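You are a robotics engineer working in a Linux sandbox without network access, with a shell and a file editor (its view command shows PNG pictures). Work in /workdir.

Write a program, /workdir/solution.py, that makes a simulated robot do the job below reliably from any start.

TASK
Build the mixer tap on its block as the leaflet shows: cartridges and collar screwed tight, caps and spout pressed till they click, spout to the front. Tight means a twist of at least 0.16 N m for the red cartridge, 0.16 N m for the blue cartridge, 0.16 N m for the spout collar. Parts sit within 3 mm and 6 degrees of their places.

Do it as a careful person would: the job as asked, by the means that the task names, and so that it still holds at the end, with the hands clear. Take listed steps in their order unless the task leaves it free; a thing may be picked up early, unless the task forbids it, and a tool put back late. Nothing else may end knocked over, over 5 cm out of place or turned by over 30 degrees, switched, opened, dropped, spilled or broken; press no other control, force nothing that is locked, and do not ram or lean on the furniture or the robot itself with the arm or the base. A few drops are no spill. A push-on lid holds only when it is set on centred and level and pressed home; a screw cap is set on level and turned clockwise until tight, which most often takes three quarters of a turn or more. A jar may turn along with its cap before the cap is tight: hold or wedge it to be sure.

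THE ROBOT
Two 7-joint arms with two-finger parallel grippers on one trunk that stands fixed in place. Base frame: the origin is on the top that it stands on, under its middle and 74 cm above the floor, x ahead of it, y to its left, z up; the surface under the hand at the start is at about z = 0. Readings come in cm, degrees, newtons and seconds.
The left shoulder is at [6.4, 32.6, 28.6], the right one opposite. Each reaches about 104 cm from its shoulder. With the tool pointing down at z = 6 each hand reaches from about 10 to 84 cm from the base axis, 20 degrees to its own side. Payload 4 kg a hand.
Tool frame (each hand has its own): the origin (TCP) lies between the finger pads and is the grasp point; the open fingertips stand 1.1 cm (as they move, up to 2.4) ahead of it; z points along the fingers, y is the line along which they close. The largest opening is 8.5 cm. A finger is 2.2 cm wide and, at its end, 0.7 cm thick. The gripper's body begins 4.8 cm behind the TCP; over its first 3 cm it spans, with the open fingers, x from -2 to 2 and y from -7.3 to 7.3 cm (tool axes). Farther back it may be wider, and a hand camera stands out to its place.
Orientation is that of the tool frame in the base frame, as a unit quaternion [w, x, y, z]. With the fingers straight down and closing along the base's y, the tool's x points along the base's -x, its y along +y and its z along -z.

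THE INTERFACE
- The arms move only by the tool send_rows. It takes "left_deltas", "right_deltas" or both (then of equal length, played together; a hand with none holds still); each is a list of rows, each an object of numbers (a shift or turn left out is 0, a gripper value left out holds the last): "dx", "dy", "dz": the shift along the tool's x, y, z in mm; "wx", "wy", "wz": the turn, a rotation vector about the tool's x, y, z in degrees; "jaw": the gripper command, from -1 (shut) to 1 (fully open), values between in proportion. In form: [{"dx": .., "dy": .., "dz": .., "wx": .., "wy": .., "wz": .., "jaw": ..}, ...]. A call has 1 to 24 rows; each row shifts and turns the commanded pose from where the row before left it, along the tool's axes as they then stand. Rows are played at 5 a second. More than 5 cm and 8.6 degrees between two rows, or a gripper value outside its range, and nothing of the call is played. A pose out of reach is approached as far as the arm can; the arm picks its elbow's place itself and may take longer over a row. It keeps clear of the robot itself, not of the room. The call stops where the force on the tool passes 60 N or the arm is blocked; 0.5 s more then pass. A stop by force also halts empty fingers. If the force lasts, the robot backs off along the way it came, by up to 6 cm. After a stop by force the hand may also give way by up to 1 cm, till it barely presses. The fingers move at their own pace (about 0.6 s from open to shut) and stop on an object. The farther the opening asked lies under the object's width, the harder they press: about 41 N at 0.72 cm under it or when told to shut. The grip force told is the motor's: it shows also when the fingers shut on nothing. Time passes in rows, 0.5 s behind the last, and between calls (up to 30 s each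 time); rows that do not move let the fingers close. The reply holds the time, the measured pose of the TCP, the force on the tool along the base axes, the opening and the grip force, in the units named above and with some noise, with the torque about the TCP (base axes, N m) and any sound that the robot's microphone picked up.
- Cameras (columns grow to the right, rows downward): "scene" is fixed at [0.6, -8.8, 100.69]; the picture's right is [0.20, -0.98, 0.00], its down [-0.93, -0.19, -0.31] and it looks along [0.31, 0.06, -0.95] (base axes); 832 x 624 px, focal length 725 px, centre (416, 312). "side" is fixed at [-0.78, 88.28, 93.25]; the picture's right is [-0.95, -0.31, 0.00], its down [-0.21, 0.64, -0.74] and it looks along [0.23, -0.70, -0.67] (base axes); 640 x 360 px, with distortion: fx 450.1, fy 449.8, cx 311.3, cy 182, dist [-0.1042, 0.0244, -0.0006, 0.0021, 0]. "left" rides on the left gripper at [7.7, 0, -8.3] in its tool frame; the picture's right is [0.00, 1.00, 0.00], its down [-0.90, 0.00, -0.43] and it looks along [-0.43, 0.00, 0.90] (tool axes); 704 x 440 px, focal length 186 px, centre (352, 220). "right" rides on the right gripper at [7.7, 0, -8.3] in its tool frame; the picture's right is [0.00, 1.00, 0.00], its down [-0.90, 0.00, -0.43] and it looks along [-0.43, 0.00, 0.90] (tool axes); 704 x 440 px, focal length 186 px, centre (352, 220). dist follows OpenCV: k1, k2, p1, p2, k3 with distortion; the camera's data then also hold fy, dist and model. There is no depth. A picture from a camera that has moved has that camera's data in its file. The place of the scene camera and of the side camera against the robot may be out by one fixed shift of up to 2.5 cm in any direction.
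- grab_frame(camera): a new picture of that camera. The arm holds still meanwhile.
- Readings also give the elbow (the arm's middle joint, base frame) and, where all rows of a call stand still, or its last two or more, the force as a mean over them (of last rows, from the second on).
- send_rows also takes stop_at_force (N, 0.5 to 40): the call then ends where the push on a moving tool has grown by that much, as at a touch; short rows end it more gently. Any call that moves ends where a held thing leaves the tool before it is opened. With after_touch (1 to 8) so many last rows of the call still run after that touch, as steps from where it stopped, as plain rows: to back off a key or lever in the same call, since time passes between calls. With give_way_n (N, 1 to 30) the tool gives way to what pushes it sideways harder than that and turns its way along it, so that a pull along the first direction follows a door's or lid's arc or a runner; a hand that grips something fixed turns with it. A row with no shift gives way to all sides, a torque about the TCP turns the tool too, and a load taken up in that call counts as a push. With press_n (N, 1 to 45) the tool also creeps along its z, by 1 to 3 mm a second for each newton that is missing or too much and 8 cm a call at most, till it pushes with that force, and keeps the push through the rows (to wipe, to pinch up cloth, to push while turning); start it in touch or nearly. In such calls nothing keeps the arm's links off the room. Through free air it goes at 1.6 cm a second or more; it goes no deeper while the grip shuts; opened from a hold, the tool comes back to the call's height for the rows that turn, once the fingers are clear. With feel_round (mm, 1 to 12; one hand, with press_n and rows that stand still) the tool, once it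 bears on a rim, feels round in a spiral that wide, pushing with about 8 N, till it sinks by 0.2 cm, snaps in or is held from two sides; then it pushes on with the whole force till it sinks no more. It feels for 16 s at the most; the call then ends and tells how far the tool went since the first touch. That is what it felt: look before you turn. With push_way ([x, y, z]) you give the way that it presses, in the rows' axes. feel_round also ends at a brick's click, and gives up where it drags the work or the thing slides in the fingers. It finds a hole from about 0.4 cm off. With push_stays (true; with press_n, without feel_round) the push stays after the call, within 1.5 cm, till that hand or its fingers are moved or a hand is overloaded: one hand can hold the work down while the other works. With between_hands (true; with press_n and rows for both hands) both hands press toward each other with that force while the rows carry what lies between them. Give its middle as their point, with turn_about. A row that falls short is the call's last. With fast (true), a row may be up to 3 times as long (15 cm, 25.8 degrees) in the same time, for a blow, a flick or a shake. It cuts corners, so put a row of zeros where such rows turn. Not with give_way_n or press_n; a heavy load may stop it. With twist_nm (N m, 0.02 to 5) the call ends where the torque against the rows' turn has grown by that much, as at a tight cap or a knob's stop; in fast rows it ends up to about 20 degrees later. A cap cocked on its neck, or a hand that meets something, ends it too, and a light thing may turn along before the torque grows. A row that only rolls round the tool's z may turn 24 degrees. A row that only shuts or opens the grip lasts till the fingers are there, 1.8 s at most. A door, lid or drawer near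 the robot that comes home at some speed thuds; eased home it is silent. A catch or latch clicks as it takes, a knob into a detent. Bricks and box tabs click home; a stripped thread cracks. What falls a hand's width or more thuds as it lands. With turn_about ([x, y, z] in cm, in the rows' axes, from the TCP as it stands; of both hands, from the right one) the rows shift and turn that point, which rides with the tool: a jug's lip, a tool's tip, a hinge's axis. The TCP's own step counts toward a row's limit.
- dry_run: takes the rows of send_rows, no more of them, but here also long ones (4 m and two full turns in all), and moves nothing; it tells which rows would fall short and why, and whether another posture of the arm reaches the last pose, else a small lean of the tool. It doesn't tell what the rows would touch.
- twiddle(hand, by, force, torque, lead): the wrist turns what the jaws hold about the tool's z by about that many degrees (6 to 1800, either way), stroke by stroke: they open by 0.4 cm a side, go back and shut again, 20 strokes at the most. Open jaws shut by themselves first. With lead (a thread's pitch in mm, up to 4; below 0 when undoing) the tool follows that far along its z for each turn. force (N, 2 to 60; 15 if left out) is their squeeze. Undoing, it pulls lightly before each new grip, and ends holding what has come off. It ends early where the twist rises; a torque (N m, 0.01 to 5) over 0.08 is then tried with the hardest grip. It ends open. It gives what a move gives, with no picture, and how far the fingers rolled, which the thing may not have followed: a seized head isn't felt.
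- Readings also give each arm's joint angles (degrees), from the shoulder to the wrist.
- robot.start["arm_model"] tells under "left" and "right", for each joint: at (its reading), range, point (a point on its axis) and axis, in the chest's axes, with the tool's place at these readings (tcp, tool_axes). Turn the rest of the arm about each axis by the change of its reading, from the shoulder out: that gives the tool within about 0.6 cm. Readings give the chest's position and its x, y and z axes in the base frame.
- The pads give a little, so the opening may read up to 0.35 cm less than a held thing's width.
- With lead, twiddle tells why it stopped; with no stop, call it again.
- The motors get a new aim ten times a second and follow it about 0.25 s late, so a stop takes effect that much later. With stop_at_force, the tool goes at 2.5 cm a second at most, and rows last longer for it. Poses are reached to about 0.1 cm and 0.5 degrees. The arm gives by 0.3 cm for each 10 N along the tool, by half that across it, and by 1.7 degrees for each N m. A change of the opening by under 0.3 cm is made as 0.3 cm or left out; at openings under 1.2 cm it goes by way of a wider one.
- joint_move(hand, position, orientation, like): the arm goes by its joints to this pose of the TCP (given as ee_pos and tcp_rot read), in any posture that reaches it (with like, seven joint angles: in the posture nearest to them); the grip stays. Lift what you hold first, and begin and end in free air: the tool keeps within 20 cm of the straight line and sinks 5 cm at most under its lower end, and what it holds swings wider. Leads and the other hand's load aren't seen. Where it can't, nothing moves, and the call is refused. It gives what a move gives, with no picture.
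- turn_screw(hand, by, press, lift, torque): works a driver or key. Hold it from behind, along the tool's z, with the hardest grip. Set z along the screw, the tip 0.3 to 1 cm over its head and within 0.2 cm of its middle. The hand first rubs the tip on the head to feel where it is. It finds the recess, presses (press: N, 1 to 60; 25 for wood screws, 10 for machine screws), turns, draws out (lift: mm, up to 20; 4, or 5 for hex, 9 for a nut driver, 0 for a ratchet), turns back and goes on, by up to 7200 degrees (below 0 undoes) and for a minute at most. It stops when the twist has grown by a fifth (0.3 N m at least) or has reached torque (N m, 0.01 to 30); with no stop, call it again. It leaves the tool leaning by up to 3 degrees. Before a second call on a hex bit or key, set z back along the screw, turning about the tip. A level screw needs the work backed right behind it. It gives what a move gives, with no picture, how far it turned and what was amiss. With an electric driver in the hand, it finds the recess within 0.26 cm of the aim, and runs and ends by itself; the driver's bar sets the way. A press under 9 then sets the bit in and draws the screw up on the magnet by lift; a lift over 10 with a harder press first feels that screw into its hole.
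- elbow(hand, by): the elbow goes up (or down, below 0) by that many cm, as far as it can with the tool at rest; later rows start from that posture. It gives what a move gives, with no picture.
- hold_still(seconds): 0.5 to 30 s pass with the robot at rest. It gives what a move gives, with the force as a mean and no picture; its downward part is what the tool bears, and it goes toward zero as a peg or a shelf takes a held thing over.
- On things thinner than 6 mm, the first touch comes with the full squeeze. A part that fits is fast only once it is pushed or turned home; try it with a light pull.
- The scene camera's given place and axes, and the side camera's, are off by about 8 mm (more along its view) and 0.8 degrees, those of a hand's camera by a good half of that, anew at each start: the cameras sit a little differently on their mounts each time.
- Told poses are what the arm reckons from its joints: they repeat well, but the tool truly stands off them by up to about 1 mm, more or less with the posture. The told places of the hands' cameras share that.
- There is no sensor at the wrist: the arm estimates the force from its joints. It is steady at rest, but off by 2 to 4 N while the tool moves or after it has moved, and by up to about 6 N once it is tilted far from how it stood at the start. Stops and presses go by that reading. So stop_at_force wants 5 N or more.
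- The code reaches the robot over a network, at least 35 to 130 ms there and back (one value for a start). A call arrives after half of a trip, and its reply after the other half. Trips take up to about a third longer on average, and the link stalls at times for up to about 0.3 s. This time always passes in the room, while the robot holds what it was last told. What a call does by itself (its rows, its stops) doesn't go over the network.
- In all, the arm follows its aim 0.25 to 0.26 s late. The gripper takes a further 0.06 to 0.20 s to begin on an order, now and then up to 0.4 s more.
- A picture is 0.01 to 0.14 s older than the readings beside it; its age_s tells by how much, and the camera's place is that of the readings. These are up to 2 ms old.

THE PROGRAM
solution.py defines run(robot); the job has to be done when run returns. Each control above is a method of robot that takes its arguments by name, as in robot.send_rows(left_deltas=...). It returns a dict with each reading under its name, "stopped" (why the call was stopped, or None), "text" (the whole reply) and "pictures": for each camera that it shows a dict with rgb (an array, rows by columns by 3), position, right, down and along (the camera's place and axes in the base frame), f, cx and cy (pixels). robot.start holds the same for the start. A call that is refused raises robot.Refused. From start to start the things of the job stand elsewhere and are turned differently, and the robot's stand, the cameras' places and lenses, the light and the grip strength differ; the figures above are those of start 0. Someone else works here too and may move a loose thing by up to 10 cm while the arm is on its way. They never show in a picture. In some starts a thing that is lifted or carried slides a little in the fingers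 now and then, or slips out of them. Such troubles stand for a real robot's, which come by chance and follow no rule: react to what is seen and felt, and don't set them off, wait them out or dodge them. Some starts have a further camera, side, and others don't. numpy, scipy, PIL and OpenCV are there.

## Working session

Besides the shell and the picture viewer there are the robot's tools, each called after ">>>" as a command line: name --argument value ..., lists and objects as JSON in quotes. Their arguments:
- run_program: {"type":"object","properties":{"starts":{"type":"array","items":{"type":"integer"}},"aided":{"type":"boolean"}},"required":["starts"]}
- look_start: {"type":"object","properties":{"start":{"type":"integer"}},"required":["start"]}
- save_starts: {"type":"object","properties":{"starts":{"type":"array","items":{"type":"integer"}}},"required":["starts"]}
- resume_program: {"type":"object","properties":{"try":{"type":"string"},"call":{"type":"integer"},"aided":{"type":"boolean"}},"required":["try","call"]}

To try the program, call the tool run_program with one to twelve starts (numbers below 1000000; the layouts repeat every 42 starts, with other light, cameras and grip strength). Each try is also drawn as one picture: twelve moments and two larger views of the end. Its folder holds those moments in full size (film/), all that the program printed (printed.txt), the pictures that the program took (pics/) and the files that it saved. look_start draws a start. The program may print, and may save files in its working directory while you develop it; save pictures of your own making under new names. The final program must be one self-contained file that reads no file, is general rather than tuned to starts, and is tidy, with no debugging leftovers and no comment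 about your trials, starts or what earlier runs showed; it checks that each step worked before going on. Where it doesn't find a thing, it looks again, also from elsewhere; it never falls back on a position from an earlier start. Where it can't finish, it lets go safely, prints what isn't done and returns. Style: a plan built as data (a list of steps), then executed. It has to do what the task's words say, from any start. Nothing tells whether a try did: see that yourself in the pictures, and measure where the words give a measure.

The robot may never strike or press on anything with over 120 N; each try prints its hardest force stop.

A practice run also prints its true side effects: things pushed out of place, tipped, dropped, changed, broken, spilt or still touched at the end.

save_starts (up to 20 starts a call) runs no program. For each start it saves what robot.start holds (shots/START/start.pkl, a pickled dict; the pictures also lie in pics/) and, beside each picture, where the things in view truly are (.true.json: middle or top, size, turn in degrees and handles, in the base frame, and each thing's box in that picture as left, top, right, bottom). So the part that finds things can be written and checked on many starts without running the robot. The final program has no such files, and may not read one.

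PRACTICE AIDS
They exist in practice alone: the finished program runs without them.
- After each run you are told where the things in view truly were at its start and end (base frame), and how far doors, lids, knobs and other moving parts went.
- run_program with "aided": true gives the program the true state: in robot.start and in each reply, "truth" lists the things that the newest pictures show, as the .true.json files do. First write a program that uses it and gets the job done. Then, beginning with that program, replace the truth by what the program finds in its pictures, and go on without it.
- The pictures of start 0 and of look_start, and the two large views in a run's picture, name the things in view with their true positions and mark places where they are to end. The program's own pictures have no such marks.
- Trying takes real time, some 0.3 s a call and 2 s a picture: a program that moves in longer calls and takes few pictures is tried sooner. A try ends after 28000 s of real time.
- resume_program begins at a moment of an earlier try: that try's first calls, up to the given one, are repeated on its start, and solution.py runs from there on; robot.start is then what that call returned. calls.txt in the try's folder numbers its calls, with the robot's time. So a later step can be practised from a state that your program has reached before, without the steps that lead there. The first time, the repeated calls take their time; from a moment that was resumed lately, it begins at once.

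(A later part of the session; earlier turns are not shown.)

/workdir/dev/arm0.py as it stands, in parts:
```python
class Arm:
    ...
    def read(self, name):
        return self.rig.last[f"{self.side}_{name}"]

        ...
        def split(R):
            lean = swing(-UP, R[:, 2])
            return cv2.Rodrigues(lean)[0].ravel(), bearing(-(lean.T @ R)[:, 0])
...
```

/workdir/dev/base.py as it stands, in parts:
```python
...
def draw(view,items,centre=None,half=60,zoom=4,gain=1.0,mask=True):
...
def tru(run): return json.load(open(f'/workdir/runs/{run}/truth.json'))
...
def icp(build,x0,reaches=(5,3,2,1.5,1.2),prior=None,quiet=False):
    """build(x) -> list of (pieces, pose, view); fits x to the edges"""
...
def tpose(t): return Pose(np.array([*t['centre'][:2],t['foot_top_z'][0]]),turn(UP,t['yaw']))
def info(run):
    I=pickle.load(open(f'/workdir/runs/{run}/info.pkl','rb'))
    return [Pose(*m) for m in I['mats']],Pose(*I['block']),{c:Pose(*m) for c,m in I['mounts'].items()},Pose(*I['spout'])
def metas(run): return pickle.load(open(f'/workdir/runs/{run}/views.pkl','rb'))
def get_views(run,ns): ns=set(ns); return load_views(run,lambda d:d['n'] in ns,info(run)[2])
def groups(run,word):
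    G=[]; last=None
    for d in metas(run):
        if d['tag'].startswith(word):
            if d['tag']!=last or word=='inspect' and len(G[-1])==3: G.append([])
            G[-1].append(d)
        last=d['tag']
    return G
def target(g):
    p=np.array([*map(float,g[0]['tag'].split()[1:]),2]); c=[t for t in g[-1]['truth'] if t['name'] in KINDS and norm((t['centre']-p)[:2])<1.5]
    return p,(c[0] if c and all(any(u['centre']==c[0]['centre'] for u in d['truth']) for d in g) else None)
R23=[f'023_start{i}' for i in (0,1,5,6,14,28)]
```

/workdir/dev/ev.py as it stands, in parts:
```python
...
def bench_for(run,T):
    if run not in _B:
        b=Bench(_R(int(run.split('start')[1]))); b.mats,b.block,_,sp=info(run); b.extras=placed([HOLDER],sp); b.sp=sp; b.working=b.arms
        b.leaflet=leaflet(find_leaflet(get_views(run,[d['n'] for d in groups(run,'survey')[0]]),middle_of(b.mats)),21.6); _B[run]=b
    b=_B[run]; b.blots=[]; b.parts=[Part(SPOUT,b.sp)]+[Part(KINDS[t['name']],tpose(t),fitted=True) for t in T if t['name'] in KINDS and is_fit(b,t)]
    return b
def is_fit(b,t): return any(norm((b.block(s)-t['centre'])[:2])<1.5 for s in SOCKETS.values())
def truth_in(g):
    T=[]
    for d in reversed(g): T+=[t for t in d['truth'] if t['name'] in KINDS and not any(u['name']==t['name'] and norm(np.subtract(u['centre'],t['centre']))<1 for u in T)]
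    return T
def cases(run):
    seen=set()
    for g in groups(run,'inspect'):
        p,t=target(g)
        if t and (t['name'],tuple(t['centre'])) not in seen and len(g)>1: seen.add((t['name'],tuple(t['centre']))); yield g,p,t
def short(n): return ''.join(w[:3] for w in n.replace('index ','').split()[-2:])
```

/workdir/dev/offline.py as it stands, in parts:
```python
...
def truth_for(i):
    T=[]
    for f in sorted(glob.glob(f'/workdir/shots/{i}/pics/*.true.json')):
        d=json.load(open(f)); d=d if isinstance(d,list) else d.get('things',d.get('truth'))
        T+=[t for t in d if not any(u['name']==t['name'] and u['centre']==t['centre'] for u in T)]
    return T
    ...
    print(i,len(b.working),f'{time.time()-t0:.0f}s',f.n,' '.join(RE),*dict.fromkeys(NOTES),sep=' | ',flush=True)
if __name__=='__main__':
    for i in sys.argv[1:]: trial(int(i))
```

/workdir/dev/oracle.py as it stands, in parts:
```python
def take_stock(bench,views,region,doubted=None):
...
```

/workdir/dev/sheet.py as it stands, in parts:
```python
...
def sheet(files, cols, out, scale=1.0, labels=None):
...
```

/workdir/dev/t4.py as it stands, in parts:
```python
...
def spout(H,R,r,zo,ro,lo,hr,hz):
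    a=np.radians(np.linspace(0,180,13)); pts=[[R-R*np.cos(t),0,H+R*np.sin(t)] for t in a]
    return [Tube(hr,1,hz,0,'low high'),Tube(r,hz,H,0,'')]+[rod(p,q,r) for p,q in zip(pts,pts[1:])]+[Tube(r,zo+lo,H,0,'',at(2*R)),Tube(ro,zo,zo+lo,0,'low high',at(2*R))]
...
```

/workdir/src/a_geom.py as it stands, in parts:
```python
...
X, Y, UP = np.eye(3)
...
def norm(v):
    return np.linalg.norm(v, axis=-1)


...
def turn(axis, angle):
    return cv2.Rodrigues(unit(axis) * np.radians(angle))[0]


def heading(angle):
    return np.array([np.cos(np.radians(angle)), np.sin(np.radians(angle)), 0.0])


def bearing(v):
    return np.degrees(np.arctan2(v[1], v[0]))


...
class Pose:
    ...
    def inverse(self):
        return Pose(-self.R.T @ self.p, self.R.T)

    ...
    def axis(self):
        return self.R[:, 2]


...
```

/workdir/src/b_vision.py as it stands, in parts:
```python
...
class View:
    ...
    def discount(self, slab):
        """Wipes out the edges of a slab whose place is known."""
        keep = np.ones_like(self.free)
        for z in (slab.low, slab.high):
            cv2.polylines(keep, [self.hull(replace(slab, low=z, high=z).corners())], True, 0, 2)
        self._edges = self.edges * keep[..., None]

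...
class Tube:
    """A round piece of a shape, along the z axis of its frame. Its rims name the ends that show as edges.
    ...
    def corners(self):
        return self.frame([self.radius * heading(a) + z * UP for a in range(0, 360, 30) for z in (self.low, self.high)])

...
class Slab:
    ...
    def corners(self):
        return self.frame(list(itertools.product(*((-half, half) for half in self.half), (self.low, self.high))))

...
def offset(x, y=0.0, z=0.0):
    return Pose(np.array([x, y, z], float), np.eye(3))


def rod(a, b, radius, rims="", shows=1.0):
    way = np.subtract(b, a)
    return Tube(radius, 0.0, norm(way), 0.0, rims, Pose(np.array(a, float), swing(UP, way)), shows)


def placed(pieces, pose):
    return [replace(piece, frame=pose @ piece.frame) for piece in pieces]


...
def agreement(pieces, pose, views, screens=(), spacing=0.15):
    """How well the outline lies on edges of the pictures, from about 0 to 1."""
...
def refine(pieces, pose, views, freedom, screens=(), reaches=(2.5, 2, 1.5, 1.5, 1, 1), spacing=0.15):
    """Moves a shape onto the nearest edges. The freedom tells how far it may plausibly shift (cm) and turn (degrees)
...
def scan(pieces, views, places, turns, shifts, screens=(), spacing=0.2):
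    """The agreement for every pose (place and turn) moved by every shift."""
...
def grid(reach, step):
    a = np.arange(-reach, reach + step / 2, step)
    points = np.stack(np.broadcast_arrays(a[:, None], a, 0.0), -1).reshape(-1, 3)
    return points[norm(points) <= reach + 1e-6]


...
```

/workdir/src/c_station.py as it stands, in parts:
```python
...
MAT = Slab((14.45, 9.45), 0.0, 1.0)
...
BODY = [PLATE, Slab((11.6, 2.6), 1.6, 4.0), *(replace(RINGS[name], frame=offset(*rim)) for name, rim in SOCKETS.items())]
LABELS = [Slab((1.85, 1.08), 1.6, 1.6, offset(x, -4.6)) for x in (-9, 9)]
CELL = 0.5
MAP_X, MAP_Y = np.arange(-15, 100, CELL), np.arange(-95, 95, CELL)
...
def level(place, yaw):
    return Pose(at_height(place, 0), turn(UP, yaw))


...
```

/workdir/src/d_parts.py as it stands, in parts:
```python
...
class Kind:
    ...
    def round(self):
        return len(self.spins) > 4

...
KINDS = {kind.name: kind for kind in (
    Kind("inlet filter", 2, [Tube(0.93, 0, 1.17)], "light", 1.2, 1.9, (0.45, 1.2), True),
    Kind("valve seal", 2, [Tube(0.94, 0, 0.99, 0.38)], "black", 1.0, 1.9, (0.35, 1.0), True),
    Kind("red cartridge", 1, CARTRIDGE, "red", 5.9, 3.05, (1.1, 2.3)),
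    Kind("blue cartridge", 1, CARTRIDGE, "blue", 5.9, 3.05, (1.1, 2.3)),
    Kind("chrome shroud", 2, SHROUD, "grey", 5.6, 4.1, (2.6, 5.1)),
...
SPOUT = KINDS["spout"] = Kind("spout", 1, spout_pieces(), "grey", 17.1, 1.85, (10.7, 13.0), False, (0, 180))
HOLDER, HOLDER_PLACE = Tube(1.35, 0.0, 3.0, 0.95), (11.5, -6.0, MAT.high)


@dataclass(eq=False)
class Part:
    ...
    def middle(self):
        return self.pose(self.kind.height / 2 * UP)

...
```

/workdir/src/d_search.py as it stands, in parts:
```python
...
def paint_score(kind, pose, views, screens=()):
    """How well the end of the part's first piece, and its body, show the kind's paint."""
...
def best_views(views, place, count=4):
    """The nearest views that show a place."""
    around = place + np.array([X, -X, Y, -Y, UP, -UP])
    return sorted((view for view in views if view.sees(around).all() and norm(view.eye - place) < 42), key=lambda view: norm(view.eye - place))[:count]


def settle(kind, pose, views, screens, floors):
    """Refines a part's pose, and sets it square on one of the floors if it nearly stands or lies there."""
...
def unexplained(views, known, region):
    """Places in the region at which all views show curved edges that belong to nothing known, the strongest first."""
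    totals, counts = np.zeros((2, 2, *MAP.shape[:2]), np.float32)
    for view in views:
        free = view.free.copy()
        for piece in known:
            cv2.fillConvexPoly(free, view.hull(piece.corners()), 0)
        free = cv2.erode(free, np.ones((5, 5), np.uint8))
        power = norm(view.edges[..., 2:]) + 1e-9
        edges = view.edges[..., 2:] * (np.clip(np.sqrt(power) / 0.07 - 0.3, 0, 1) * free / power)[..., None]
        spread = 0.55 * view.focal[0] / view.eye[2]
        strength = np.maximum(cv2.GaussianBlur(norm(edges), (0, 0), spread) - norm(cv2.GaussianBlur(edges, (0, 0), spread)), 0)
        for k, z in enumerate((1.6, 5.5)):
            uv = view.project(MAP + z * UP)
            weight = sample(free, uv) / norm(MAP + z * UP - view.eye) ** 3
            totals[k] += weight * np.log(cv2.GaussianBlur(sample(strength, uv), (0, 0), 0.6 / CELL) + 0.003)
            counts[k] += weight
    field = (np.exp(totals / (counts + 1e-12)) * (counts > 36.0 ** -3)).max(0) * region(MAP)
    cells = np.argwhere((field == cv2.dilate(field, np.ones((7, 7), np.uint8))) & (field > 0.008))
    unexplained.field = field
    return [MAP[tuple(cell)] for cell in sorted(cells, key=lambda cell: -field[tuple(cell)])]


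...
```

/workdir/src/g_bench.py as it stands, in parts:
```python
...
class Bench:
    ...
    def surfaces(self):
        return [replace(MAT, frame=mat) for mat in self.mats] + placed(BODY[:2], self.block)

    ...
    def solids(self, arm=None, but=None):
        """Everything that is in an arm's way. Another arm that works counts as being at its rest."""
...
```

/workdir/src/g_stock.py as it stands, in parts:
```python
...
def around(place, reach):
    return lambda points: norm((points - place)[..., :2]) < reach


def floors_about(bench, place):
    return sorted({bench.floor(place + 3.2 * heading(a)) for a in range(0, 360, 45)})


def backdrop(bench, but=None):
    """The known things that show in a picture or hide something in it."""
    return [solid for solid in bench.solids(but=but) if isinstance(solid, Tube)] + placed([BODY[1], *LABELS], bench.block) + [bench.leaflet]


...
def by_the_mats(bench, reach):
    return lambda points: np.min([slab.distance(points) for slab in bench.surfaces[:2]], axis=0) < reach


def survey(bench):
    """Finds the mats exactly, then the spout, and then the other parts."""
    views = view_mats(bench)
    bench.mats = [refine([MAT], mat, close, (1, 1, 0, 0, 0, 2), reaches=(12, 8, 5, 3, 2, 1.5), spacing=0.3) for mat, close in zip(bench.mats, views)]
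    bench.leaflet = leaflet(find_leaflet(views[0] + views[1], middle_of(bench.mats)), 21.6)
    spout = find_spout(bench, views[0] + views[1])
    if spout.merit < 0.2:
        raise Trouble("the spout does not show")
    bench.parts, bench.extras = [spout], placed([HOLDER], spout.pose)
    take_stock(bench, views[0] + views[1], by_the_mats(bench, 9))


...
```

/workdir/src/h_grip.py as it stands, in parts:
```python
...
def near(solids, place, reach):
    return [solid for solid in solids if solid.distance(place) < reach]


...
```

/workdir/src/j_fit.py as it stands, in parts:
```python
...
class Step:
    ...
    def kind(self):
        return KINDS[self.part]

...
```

View /workdir/dev/out/a.jpg

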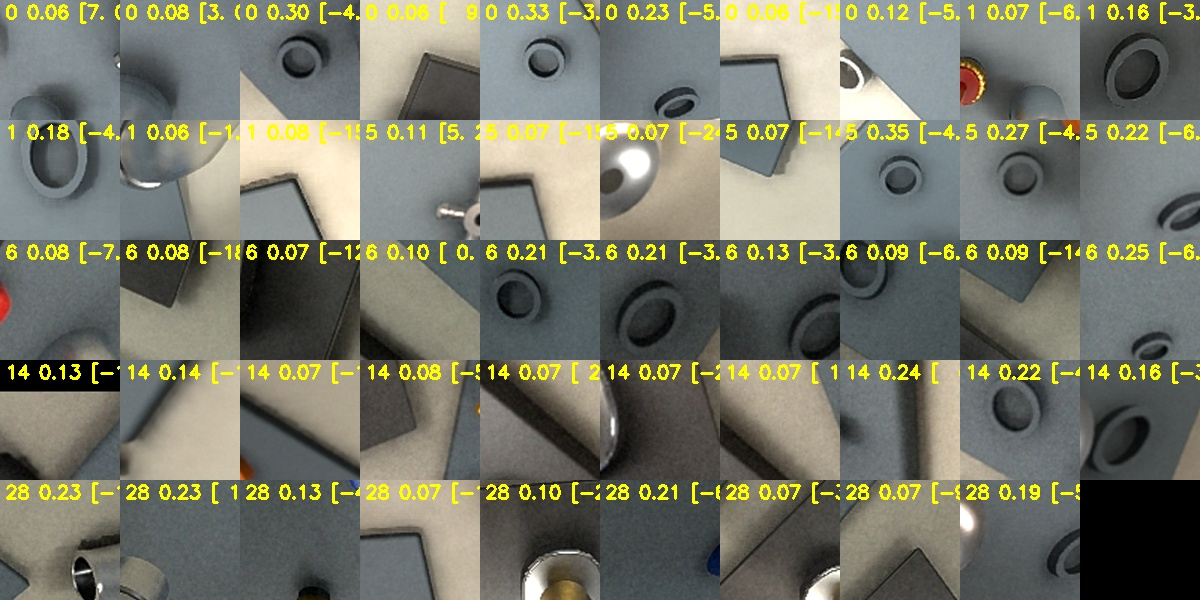

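```bash
cd /workdir && cat > dev/e3.py <<'E'
exec(open('/workdir/dev/ev.py').read())
for run in R23:
    mats,block,mounts,sp=info(run); T=tru(run); D=metas(run)
    print(run,[(t['name'][:3],min(mats,key=lambda m:norm(m.p-t['centre'])).inverse()(t['centre']).round(2),t['tilt']) for t in T if 'cartr' in t['name']],'spout',mats[1].inverse()(sp.p).round(2), 'rel',mats[1].inverse()(mats[0].p).round(1),round(bearing(mats[0].R[:,0])-bearing(mats[1].R[:,0]),1))
    late=[d for d in D if d['tag'].startswith(('inspect','take')) and d['n']>max([e['n'] for e in D if e['tag']=='after blue cartridge'] or [1e9])]
    for m,s in zip(mats,(-1,1)):
        p=m([-4,5*s,1]); dd=sorted(late,key=lambda d:norm(np.array(d['position'])-p))[:12]
        V=best_views(get_views(run,[d['n'] for d in dd]),p,6)
        if len(V)<2: continue
        R=[Tube(1.4,0,.7,1.0)]; sh=grid(2.5,.1); sc=scan(R,V,p[None],np.eye(3)[None],sh)[0]; p=p+sh[sc.argmax()]
        x=icp(lambda x:[([Tube(x[2],0,x[3],x[4])],offset(x[0],x[1],1),v) for v in V],[*p[:2],1.4,.7,1.0],quiet=True,reaches=(3,2,1.5,1.2))
        print('   ',round(sc.max(),2),m.inverse()([*x[:2],1]).round(2),x[2:])
E
time python3 dev/e3.py
```

```text
023_start0 [('red', array([-3.56, -5.5 ,  4.  ]), 0), ('blu', array([-3.42,  5.38,  4.  ]), 0)] spout [11.48 -6.03  1.  ] rel [ 0.4 58.9  0. ] -0.3
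    0.33 [-3.52 -5.54  1.  ] [1.38 0.94 1.03]
    0.3 [-3.5   5.41  1.  ] [1.39 0.89 1.02]
023_start1 [('red', array([-3.56, -5.53,  4.  ]), 0), ('blu', array([-3.6 ,  5.44,  4.  ]), 0)] spout [11.51 -5.98  1.  ] rel [-1.4 60.1  0. ] 0.9
    0.36 [-3.53 -5.5   1.  ] [1.39 0.89 1.03]
    0.36 [-3.55  5.49  1.  ] [1.39 0.91 1.02]
023_start5 [('red', array([-2.4 , -3.56,  2.5 ]), 90), ('blu', array([-3.44,  5.34,  4.  ]), 0)] spout [11.33 -6.57  1.  ] rel [-0.1 58.8  0. ] 0.2
    0.38 [-3.48 -5.49  1.  ] [1.39 0.84 1.02]
    0.38 [-3.47  5.31  1.  ] [1.4  0.88 1.  ]
023_start6 [('red', array([-3.6 , -5.44,  4.  ]), 0), ('blu', array([-5.31,  4.14,  2.5 ]), 90)] spout [11.5  -6.09  1.  ] rel [ 6.8 58.6  0. ] -5.5
    0.32 [-3.6  -5.56  1.  ] [1.37 0.93 1.03]
    0.18 [-3.41  5.41  1.  ] [1.4  0.88 1.01]
023_start14 [('red', array([-3.52, -5.4 ,  4.  ]), 0), ('blu', array([-2.12,  7.37,  2.5 ]), 90)] spout [11.43 -5.91  1.  ] rel [-1.1 59.1  0. ] -0.7
    0.34 [-3.51 -5.45  1.  ] [1.39 0.84 1.02]
    0.37 [-3.68  5.55  1.  ] [1.4  0.79 1.01]
023_start28 [('red', array([-3.51, -5.5 ,  4.  ]), 0), ('blu', array([-3.46,  5.48,  4.  ]), 0)] spout [11.51 -5.98  1.  ] rel [-0. 59.  0.] -0.0
    0.3 [-3.5  -5.54  1.  ] [1.4  0.86 1.02]
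real	0m5.055s
user	0m4.831s
sys	0m0.192s
```

```bash
cd /workdir && cat > dev/e4.py <<'E'
exec(open('/workdir/dev/ev.py').read())
ims=[];Ls=[]
for run in ['023_start5','023_start6']:
    mats,block,mounts,sp=info(run); g=groups(run,'survey')[0]; V=get_views(run,[d['n'] for d in g])
    V=sorted(V,key=lambda v:norm(v.eye-sp.p))[:3]
    for v in V: ims.append(draw(v,[(SPOUT.pieces+[HOLDER],sp),([MAT],mats[1])],sp([4,0,8]),(130,110),1.6,1.3,False)); Ls.append(run)
    seen=[]
    for d in metas(run):
        for t in d['truth'] or []:
            if ('swan' in t['name'] or 'board' in t['name']) and str(t) not in seen: seen.append(str(t)); print(d['n'],t)
    print(mats[1].p,bearing(mats[1].R[:,0]),sp.p)
sheet(ims,3,'dev/out/a.jpg',1,Ls)
E
time python3 dev/e4.py | cut -c1-200 | head -20
```

```text
[ 34.12 -32.99   0.  ] -4.40242093109709 [ 44.91 -40.41   1.  ]
[ 28.92 -28.14   0.  ] -1.1557164675709213 [ 40.3  -34.46   1.  ]
real	0m0.899s
user	0m0.809s
sys	0m0.093s
```

View /workdir/dev/out/a.jpg

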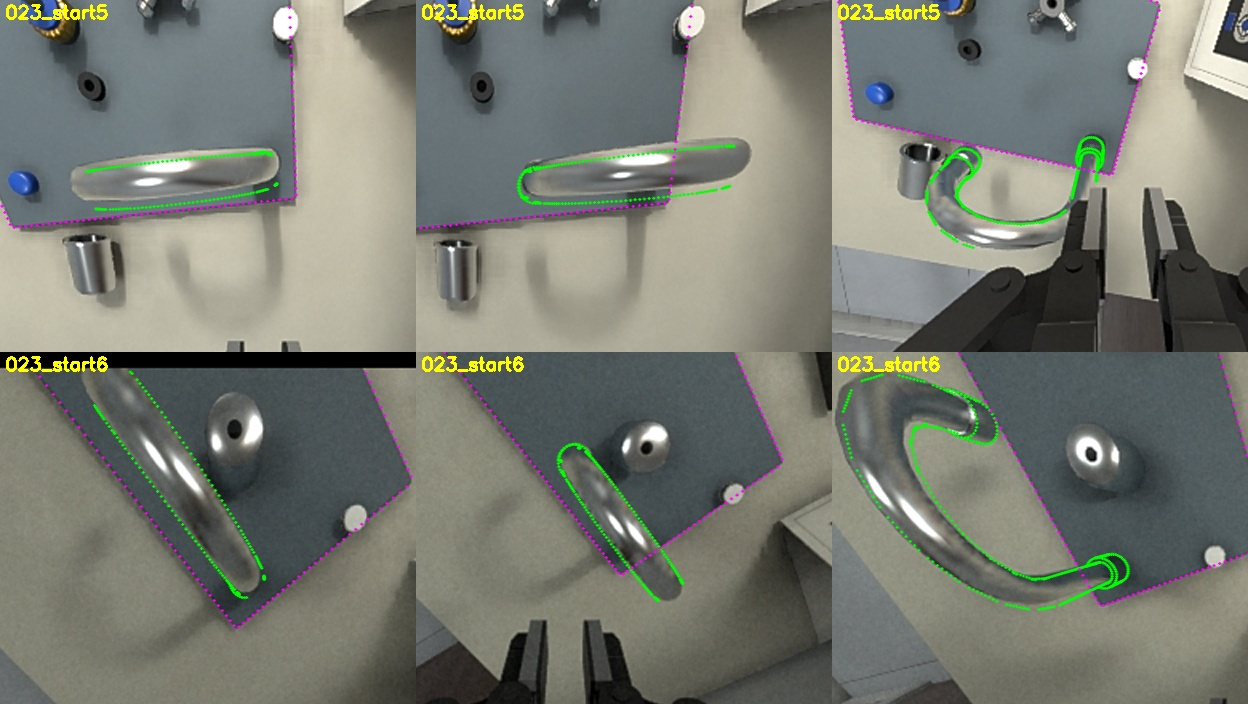

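```bash
cd /workdir && python3 - <<'E'
import re
def sub(f,a,b):
    s=open(f).read(); assert a in s,(f,a); open(f,'w').write(s.replace(a,b))
sub('src/d_parts.py','''HOLDER, HOLDER_PLACE = Tube(1.35, 0.0, 3.0, 0.95), (11.5, -6.0, MAT.high)
''','''HOLDER, HOLDER_PLACE = Tube(1.35, 0.0, 3.0, 0.95), (11.5, -6.0, MAT.high)
CUPS = [Tube(1.4, 0.0, 0.9, 1.02, frame=offset(-3.5, y, MAT.high)) for y in (-5.5, 5.5)]
''')
sub('src/g_stock.py','''    bench.parts, bench.extras = [spout], placed([HOLDER], spout.pose)
''','''    bench.parts = [spout]
    bench.extras = placed([HOLDER], spout.pose) + [placed([cup], mat)[0] for cup, mat in zip(CUPS, bench.mats)]
''')
sub('src/g_stock.py','''    return [solid for solid in bench.solids(but=but) if isinstance(solid, Tube)] + placed([BODY[1], *LABELS], bench.block) + [bench.leaflet]
''','''    corners = [rod(low, high, 0.3) for slab in bench.surfaces[:3] for low, high in slab.corners().reshape(4, 2, 3)]
    return [solid for solid in bench.solids(but=but) if isinstance(solid, Tube)] + placed([BODY[1], *LABELS], bench.block) + [bench.leaflet] + corners
''')
sub('dev/ev.py','b.extras=placed([HOLDER],sp);','b.extras=placed([HOLDER],sp)+[placed([c],m)[0] for c,m in zip(CUPS,b.mats)];')
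E
cat > dev/e5.py <<'E'
exec(open('/workdir/dev/ev.py').read())
for run in R23:
    mats,block,mounts,sp=info(run); g=groups(run,'survey')[0]; V=get_views(run,[d['n'] for d in g]); out=[]
    for mat,half in itertools.product(mats,(0,180)):
        foot=(mat@level((0,0),half))(HOLDER_PLACE); close=sorted(V,key=lambda v:norm(v.eye-foot))[:6]; t=time.time()
        turns=np.array([mat.R@turn(UP,s) for s in range(0,360,4)]); P=SPOUT.pieces+[HOLDER]
        sc=scan(P,close,np.tile(foot,(len(turns),1)),turns,grid(.3,.1),spacing=.3).max(1); k=sc.argmax()
        pose=refine(P,Pose(foot,turns[k]),close,(.15,.15,0,1,1,4),reaches=(9,6,4,2.5,1.5,1.2),spacing=.25)
        out.append(f"{sc.max():.2f} {4*k} a{agreement(P,pose,close):.2f}"+(f" {mat.inverse()(pose.p).round(2)} ax{(pose.axis@mat.R*57)[:2].round(1)} {bearing(mat.R.T@pose.R[:,0]):.1f} {time.time()-t:.1f}s" if mat is mats[1] and not half else ''))
    print(run,*out,sep=' | ')
E
python3 dev/e5.py
```

```text
023_start0 | 0.03 148 a0.02 | 0.04 180 a0.04 | 0.30 180 a0.36 [11.48 -6.05  1.  ] ax[-0.7 -0.9] 179.1 1.6s | 0.04 212 a0.04
023_start1 | 0.02 184 a0.07 | 0.07 184 a0.08 | 0.33 180 a0.31 [11.4  -5.91  1.  ] ax[-0.4 -1.1] 179.5 1.6s | 0.03 24 a0.03
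023_start5 | 0.03 288 a0.03 | 0.07 196 a0.07 | 0.27 180 a0.37 [11.42 -6.13  1.  ] ax[-0.1 -0.3] -179.9 1.6s | 0.04 12 a0.05
023_start6 | 0.03 0 a0.02 | 0.07 8 a0.06 | 0.30 180 a0.32 [11.44 -5.98  1.  ] ax[-0.1 -0.6] 180.0 1.6s | 0.03 252 a0.03
023_start14 | 0.05 148 a0.04 | 0.08 200 a0.09 | 0.26 180 a0.26 [11.26 -5.99  1.  ] ax[-0.3  0.4] -179.5 1.4s | 0.01 284 a0.01
023_start28 | 0.04 280 a0.05 | 0.04 0 a0.05 | 0.37 180 a0.33 [11.38 -5.85  1.  ] ax[ 0.4 -0.5] -179.7 1.3s | 0.03 20 a0.03
```

```bash
cd /workdir && sed -i 's/(field > 0.008)/(field > 0.06)/' src/d_search.py && cat >> dev/ev.py <<'E'
def report(b,T,region,V=None,only=None):
    P=[p for p in b.loose if region(p.middle) and p.kind is not SPOUT]; out=[]; bad=0
    for t in T:
        if is_fit(b,t): continue
        c=sorted((p for p in P if p.kind.name==t['name'] and norm(p.middle-t['centre'])<1.5),key=lambda p:norm(p.middle-t['centre'])); star='>'*(only is not None and t['centre']==only['centre'])
        if c:
            p=c[0]; P.remove(p); e=norm(p.middle-t['centre']); tt=min(t['tilt'],180-t['tilt']) if p.kind.reversible else t['tilt']; off=e>.25 or abs(p.tilt-tt)>6
            out.append(f"{star}{short(t['name'])}{'*'*(t['tilt']>3)}{p.merit:.1f}"+(f" OFF(e{e:.2f} t{p.tilt:.0f}/{tt})" if off else '')); bad+=off
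        elif region(np.array(t['centre'])): out.append(f"{star}MISS({short(t['name'])} t{t['tilt']})"); bad+=1
    return out+[f'EXTRA({short(p.kind.name)} {p.merit:.1f} t{p.tilt:.0f} {p.middle[:2].round(0)})' for p in P],bad+len(P)
E
cat > dev/e6.py <<'E'
exec(open('/workdir/dev/ev.py').read())
mode=sys.argv[1]
for run in sys.argv[2:]:
    if 's' in mode:
        g=groups(run,'survey')[0]; T=truth_in(g); b=bench_for(run,T); V=get_views(run,[d['n'] for d in g]); t0=time.process_time()
        take_stock(b,V,by_the_mats(b,9)); print(run,'SURVEY',f'{time.process_time()-t0:.0f}s',*report(b,T,by_the_mats(b,9))[0],'blots',len(b.blots),flush=True)
    if 'c' in mode:
        tt=[];ok=[]
        for g,p,t in cases(run):
            T=truth_in(g); b=bench_for(run,T); V=get_views(run,[d['n'] for d in g]); t0=time.process_time()
            b.parts+=[Part(KINDS[u['name']],tpose(u),2) for u in T if u['tilt']<3 and not is_fit(b,u)]
            take_stock(b,V,around(p,9),around(p,2.5)); tt.append(time.process_time()-t0); r,bad=report(b,T,around(p,7),only=t)
            if bad: print('  ',run[4:],g[0]['n'],f'{tt[-1]:.0f}s',*r,flush=True)
            else: ok+=[x[1:] for x in r if x[0]=='>']
        print(run,'close',len(tt),f'mean {np.mean(tt):.1f}s',*ok,flush=True)
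E
cat > dev/par.sh <<'E'
# par.sh script mode "runs a" "runs b"
cd /workdir; (python3 dev/$1 $2 $3 > /tmp/a.txt 2>&1 & python3 dev/$1 $2 $4 > /tmp/b.txt 2>&1; wait; cat /tmp/a.txt /tmp/b.txt | grep -v "~^\|^^\|\^\^" | cut -c1-${W:-420} | tail -${N:-60})
E
time sh dev/par.sh e6.py sc "023_start0 023_start1 023_start5" "023_start6 023_start14 023_start28"
```

```text
023_start0 SURVEY 22s inlfil1.0 valsea1.3 chrshr1.1 crohan1.0 inlfil1.3 valsea1.5 chrshr1.3 crohan0.9 sposea2.4 spobus1.5 redcar2.4 redcap2.0 blucar2.2 blucap1.7 spocol1.5 blots 11
023_start0 close 17 mean 1.9s inlfil1.2 inlfil1.3 inlfil1.2 valsea1.6 valsea1.5 redcar2.1 blucar1.9 chrshr1.1 chrshr1.2 chrshr1.3 crohan1.0 crohan1.1 redcap2.0 blucap1.6 blucap1.9 sposea2.4 spobus1.5
023_start1 SURVEY 21s inlfil1.1 valsea1.3 chrshr1.1 crohan1.0 inlfil1.0 valsea1.5 chrshr1.4 crohan*1.0 sposea*1.7 spobus*1.2 OFF(e0.26 t82/90) redcar2.5 redcap2.1 blucar2.1 blucap1.8 spocol1.5 blots 1
023_start1 close 13 mean 3.6s inlfil1.2 inlfil1.1 valsea1.2 valsea1.6 redcar2.2 blucar2.4 chrshr1.1 chrshr1.2 crohan1.0 crohan*0.9 crohan1.0 redcap2.0 spobus*0.9
023_start5 SURVEY 25s inlfil1.4 valsea1.4 MISS(chrshr t90) crohan1.1 inlfil0.9 valsea1.3 MISS(chrshr t90) crohan0.9 sposea*1.5 spobus1.5 redcar*1.0 redcap2.0 blucar2.2 blucap1.8 spocol1.4 EXTRA(chrshr 0.8 t97 [ 27. -45.]) blots 13
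   start5 124 8s >inlfil1.3 sposea*1.3 OFF(e0.50 t0/32) redcar*1.8
   start5 347 4s >MISS(chrshr t90) EXTRA(spocol 1.0 t95 [20. 20.])
   start5 408 7s >MISS(chrshr t90) EXTRA(spobus 0.8 t84 [ 28. -45.]) EXTRA(spocol 0.7 t90 [ 26. -47.])
   start5 668 1s >sposea*1.3 OFF(e0.26 t10/31)
023_start5 close 22 mean 2.9s inlfil1.3 inlfil1.1 valsea1.3 valsea1.4 redcar*1.3 redcar2.0 blucar2.1 chrshr1.3 chrshr1.3 chrshr1.3 crohan1.1 crohan1.1 redcap1.9 blucap1.9 blucap1.8 sposea*2.0 spobus1.9 spocol1.9
023_start6 SURVEY 26s MISS(inlfil t90) valsea1.1 OFF(e0.35 t2/0) chrshr0.9 crohan1.0 inlfil0.9 valsea*0.8 chrshr1.3 MISS(crohan t0) sposea2.0 spobus1.5 redcar2.3 redcap1.7 OFF(e0.29 t5/0) MISS(blucar t90) blucap1.6 spocol0.9 OFF(e0.15 t7/0) blots 7
   start6 355 6s >MISS(chrshr t0)
023_start6 close 16 mean 3.9s inlfil1.1 inlfil*0.8 inlfil1.2 valsea1.0 valsea*0.9 valsea1.1 redcar2.1 blucar*1.0 blucar1.4 chrshr0.9 chrshr0.9 crohan1.0 crohan0.8 redcap1.4 redcap1.4
023_start14 SURVEY 31s inlfil*0.8 OFF(e0.19 t83/90) valsea1.4 chrshr1.1 crohan1.1 inlfil1.2 MISS(valsea t90) chrshr0.8 crohan1.1 sposea2.5 spobus*0.8 OFF(e0.80 t0/90) redcar2.4 redcap2.0 blucar*0.7 OFF(e0.27 t85/90) blucap1.7 spocol1.6 blots 8
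   start14 61 6s >inlfil1.2 blucap1.5 EXTRA(spocol 0.8 t89 [ 19. -56.])
   start14 221 3s chrshr0.8 OFF(e0.28 t0/0) sposea2.5 >redcar2.4
023_start14 close 16 mean 3.4s inlfil*0.8 inlfil1.3 valsea1.5 valsea*0.9 valsea1.3 blucar*1.4 blucar2.0 chrshr1.1 chrshr1.1 chrshr1.1 crohan1.1 crohan1.0 redcap1.9 spobus*1.1
023_start28 SURVEY 29s inlfil1.1 valsea*0.9 chrshr1.0 crohan1.0 MISS(inlfil t53) valsea*1.2 MISS(chrshr t90) crohan1.1 sposea*1.9 spobus1.9 redcar2.2 redcap1.9 blucar2.1 blucap1.7 spocol1.7 blots 10
   start28 92 6s >MISS(inlfil t53) blucap1.7
   start28 396 4s >MISS(chrshr t90)
   start28 419 3s >chrshr*0.8 OFF(e0.19 t3/180)
   start28 453 3s >chrshr*0.9 OFF(e0.19 t2/180)
   start28 468 3s >MISS(chrshr t180)
023_start28 close 14 mean 3.3s inlfil1.0 inlfil1.2 valsea*1.2 valsea1.4 valsea*1.1 valsea1.5 redcar2.1 blucar2.0 chrshr1.0
real	4m17.059s
user	7m45.936s
sys	0m3.511s
```

```bash
cd /workdir && cat >> dev/ev.py <<'E'
def true_part(b,t,V):
    c=np.array(t['centre']); k=KINDS[t['name']]; V=best_views(V,c); S=near(backdrop(b),c,12)
    Rs=np.array([turn(heading(a),t['tilt'])@turn(UP,s) for a in range(0,360,6 if k.round else 30) for s in ((0,) if k.round else range(0,90,15))])
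    sc=scan(k.pieces,V,c-Rs[:,:,2]*k.height/2,Rs,grid(.2,.1),S).max(1)
    F=[p for j in np.argsort(-sc)[:4] for p in settle(k,Pose(c-Rs[j][:,2]*k.height/2,Rs[j]),V,S,floors_about(b,c))]
    return max(F,key=lambda p:p.merit),sc.max()
def case(run,n):
    g=[g for g in groups(run,'inspect') if g[0]['n']==n][0]; p,t=target(g); T=truth_in(g); b=bench_for(run,T); V=get_views(run,[d['n'] for d in g])
    for v,s in itertools.product(V,b.surfaces[:3]): v.discount(s)
    return b,V,p,t,T
E
cat > dev/e7.py <<'E'
exec(open('/workdir/dev/ev.py').read())
ims=[];Ls=[]
for a in sys.argv[1:]:
    run,n=a.split(':'); b,V,p,t,T=case(run,int(n)); q,sc=true_part(b,t,V)
    B=unexplained(V,backdrop(b),around(p,9)); f=unexplained.field
    print(a,t['name'],t['tilt'],'scan',round(sc,2),'merit',round(q.merit,2),'paint',round(paint_score(q.kind,q.pose,V),2),'tilt',round(q.tilt),'err',(q.middle-t['centre']).round(2),[(round(norm((x-p)[:2]),1),round(float(f[int((x[0]-MAP_X[0])/CELL),int((x[1]-MAP_Y[0])/CELL)]),2)) for x in B if norm((x-p)[:2])<4.5])
    for v in V[:3]: ims.append(draw(v,[(q.kind.pieces,q.pose)],q.middle,55 if q.kind.height>3 else 27.5,1.9 if q.kind.height>3 else 3.8,1.3,False)); Ls.append(a[9:])
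sheet(ims,6,'dev/out/a.jpg',1,Ls)
E
python3 dev/e7.py 023_start5:347 023_start5:408 023_start28:396 023_start6:355 023_start28:468 023_start28:92 | sed 's/np.float64//g'
```

```text
023_start5:347 chrome shroud 90 scan 0.26 merit 0.76 paint 0.86 tilt 90 err [-0.   -0.01  0.2 ] [((2.6), 0.22), ((3.6), 0.2)]
023_start5:408 chrome shroud 90 scan 0.27 merit 0.71 paint 0.77 tilt 90 err [-0.07 -0.03  0.1 ] [((3.4), 0.13), ((3.6), 0.12), ((2.8), 0.08)]
023_start28:396 chrome shroud 90 scan 0.22 merit 0.76 paint 0.49 tilt 90 err [0.1  0.12 0.2 ] [((2.9), 0.19), ((2.5), 0.13)]
023_start6:355 chrome shroud 0 scan 0.21 merit 0.66 paint 0.95 tilt 0 err [ 0.04 -0.05  0.  ] [((0.8), 0.24), ((3.1), 0.16)]
023_start28:468 chrome shroud 180 scan 0.39 merit 0.49 paint 0.0 tilt 180 err [-0.03 -0.02 -0.05] [((2.1), 0.26)]
023_start28:92 inlet filter 53 scan 0.24 merit 0.73 paint 0.95 tilt 57 err [0.01 0.05 0.17] [((0.2), 0.2)]
```

View /workdir/dev/out/a.jpg

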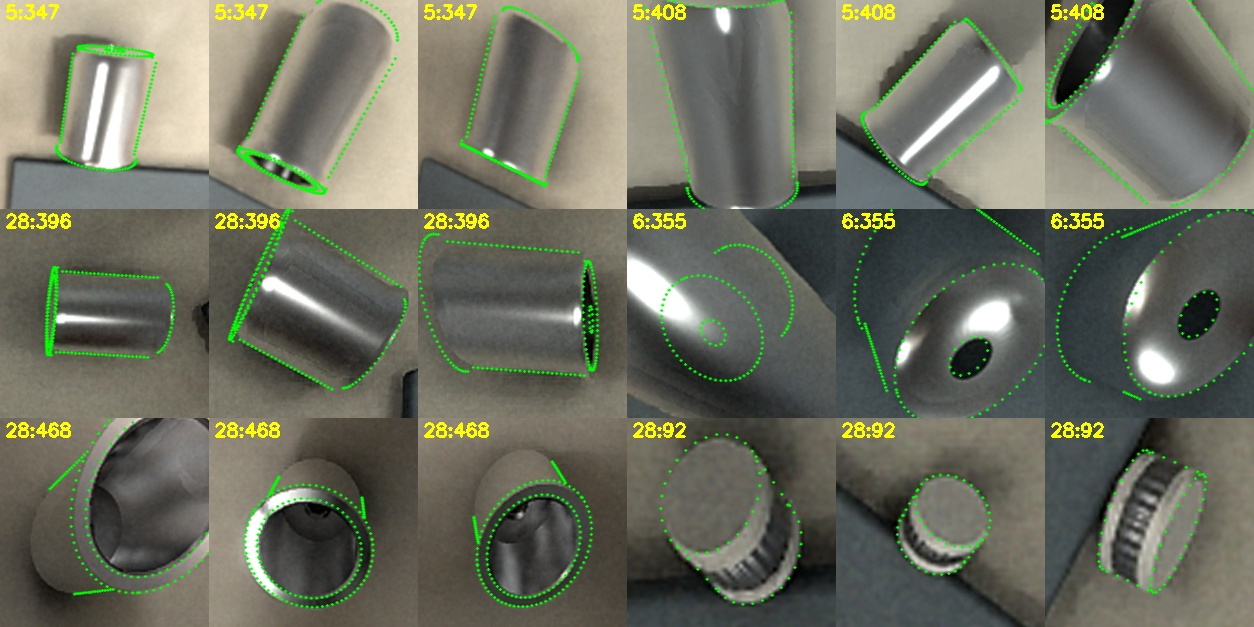

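```bash
cd /workdir && cat > dev/e8.py <<'E'
exec(open('/workdir/dev/offline.py').read().replace("__name__=='__main__'","0"))
from collections import defaultdict
S=defaultdict(list)
for i in list(range(46))+[78]:
    T=truth_for(i)
    for t in T:
        if t['tilt']>3: S[t['name']].append(f"{i}:{t['tilt']}")
    S['n'].append(str(sum(t['name'] in KINDS for t in T)))
for k in S: print(k,*S[k])
E
python3 dev/e8.py
```

```text
n 15 15 15 15 15 15 15 15 15 15 15 15 15 15 15 15 15 15 15 15 15 15 15 15 15 15 15 15 15 15 15 15 15 15 15 15 0 15 15 15 15 15 15 15 15 15 15
cross handle 1:13 4:27 8:27 11:15 12:28 15:12 22:24 23:23 29:29 30:29 34:26 35:12 37:29 41:21 43:13
spout seal 1:40 3:29 5:32 7:31 11:90 16:39 18:29 19:43 20:35 28:37 32:34 33:33 35:90 38:29 39:90 43:40 45:29 78:38
spout bush 1:90 7:90 10:29 12:30 14:90 15:30 17:29 18:34 19:31 25:90 26:34 27:33 30:90 32:35 35:90 37:31 40:34 41:90 43:90 78:90
red cartridge 3:90 5:90 45:90
valve seal 4:90 6:90 11:90 12:39 14:90 19:90 19:38 20:37 20:90 21:90 24:42 28:43 28:37 34:90 37:40 40:90 40:90 41:44
chrome shroud 5:90 5:90 7:90 7:90 8:90 9:90 9:90 10:16 15:90 21:90 22:90 23:90 26:90 26:90 28:90 31:90 35:90 37:90 41:90 41:90 78:90
inlet filter 6:90 11:180 12:42 14:90 16:50 19:180 21:180 26:50 27:90 28:53 29:90 31:46 32:90 34:180 37:90 41:90 78:180
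blue cartridge 6:90 14:90 18:90
```

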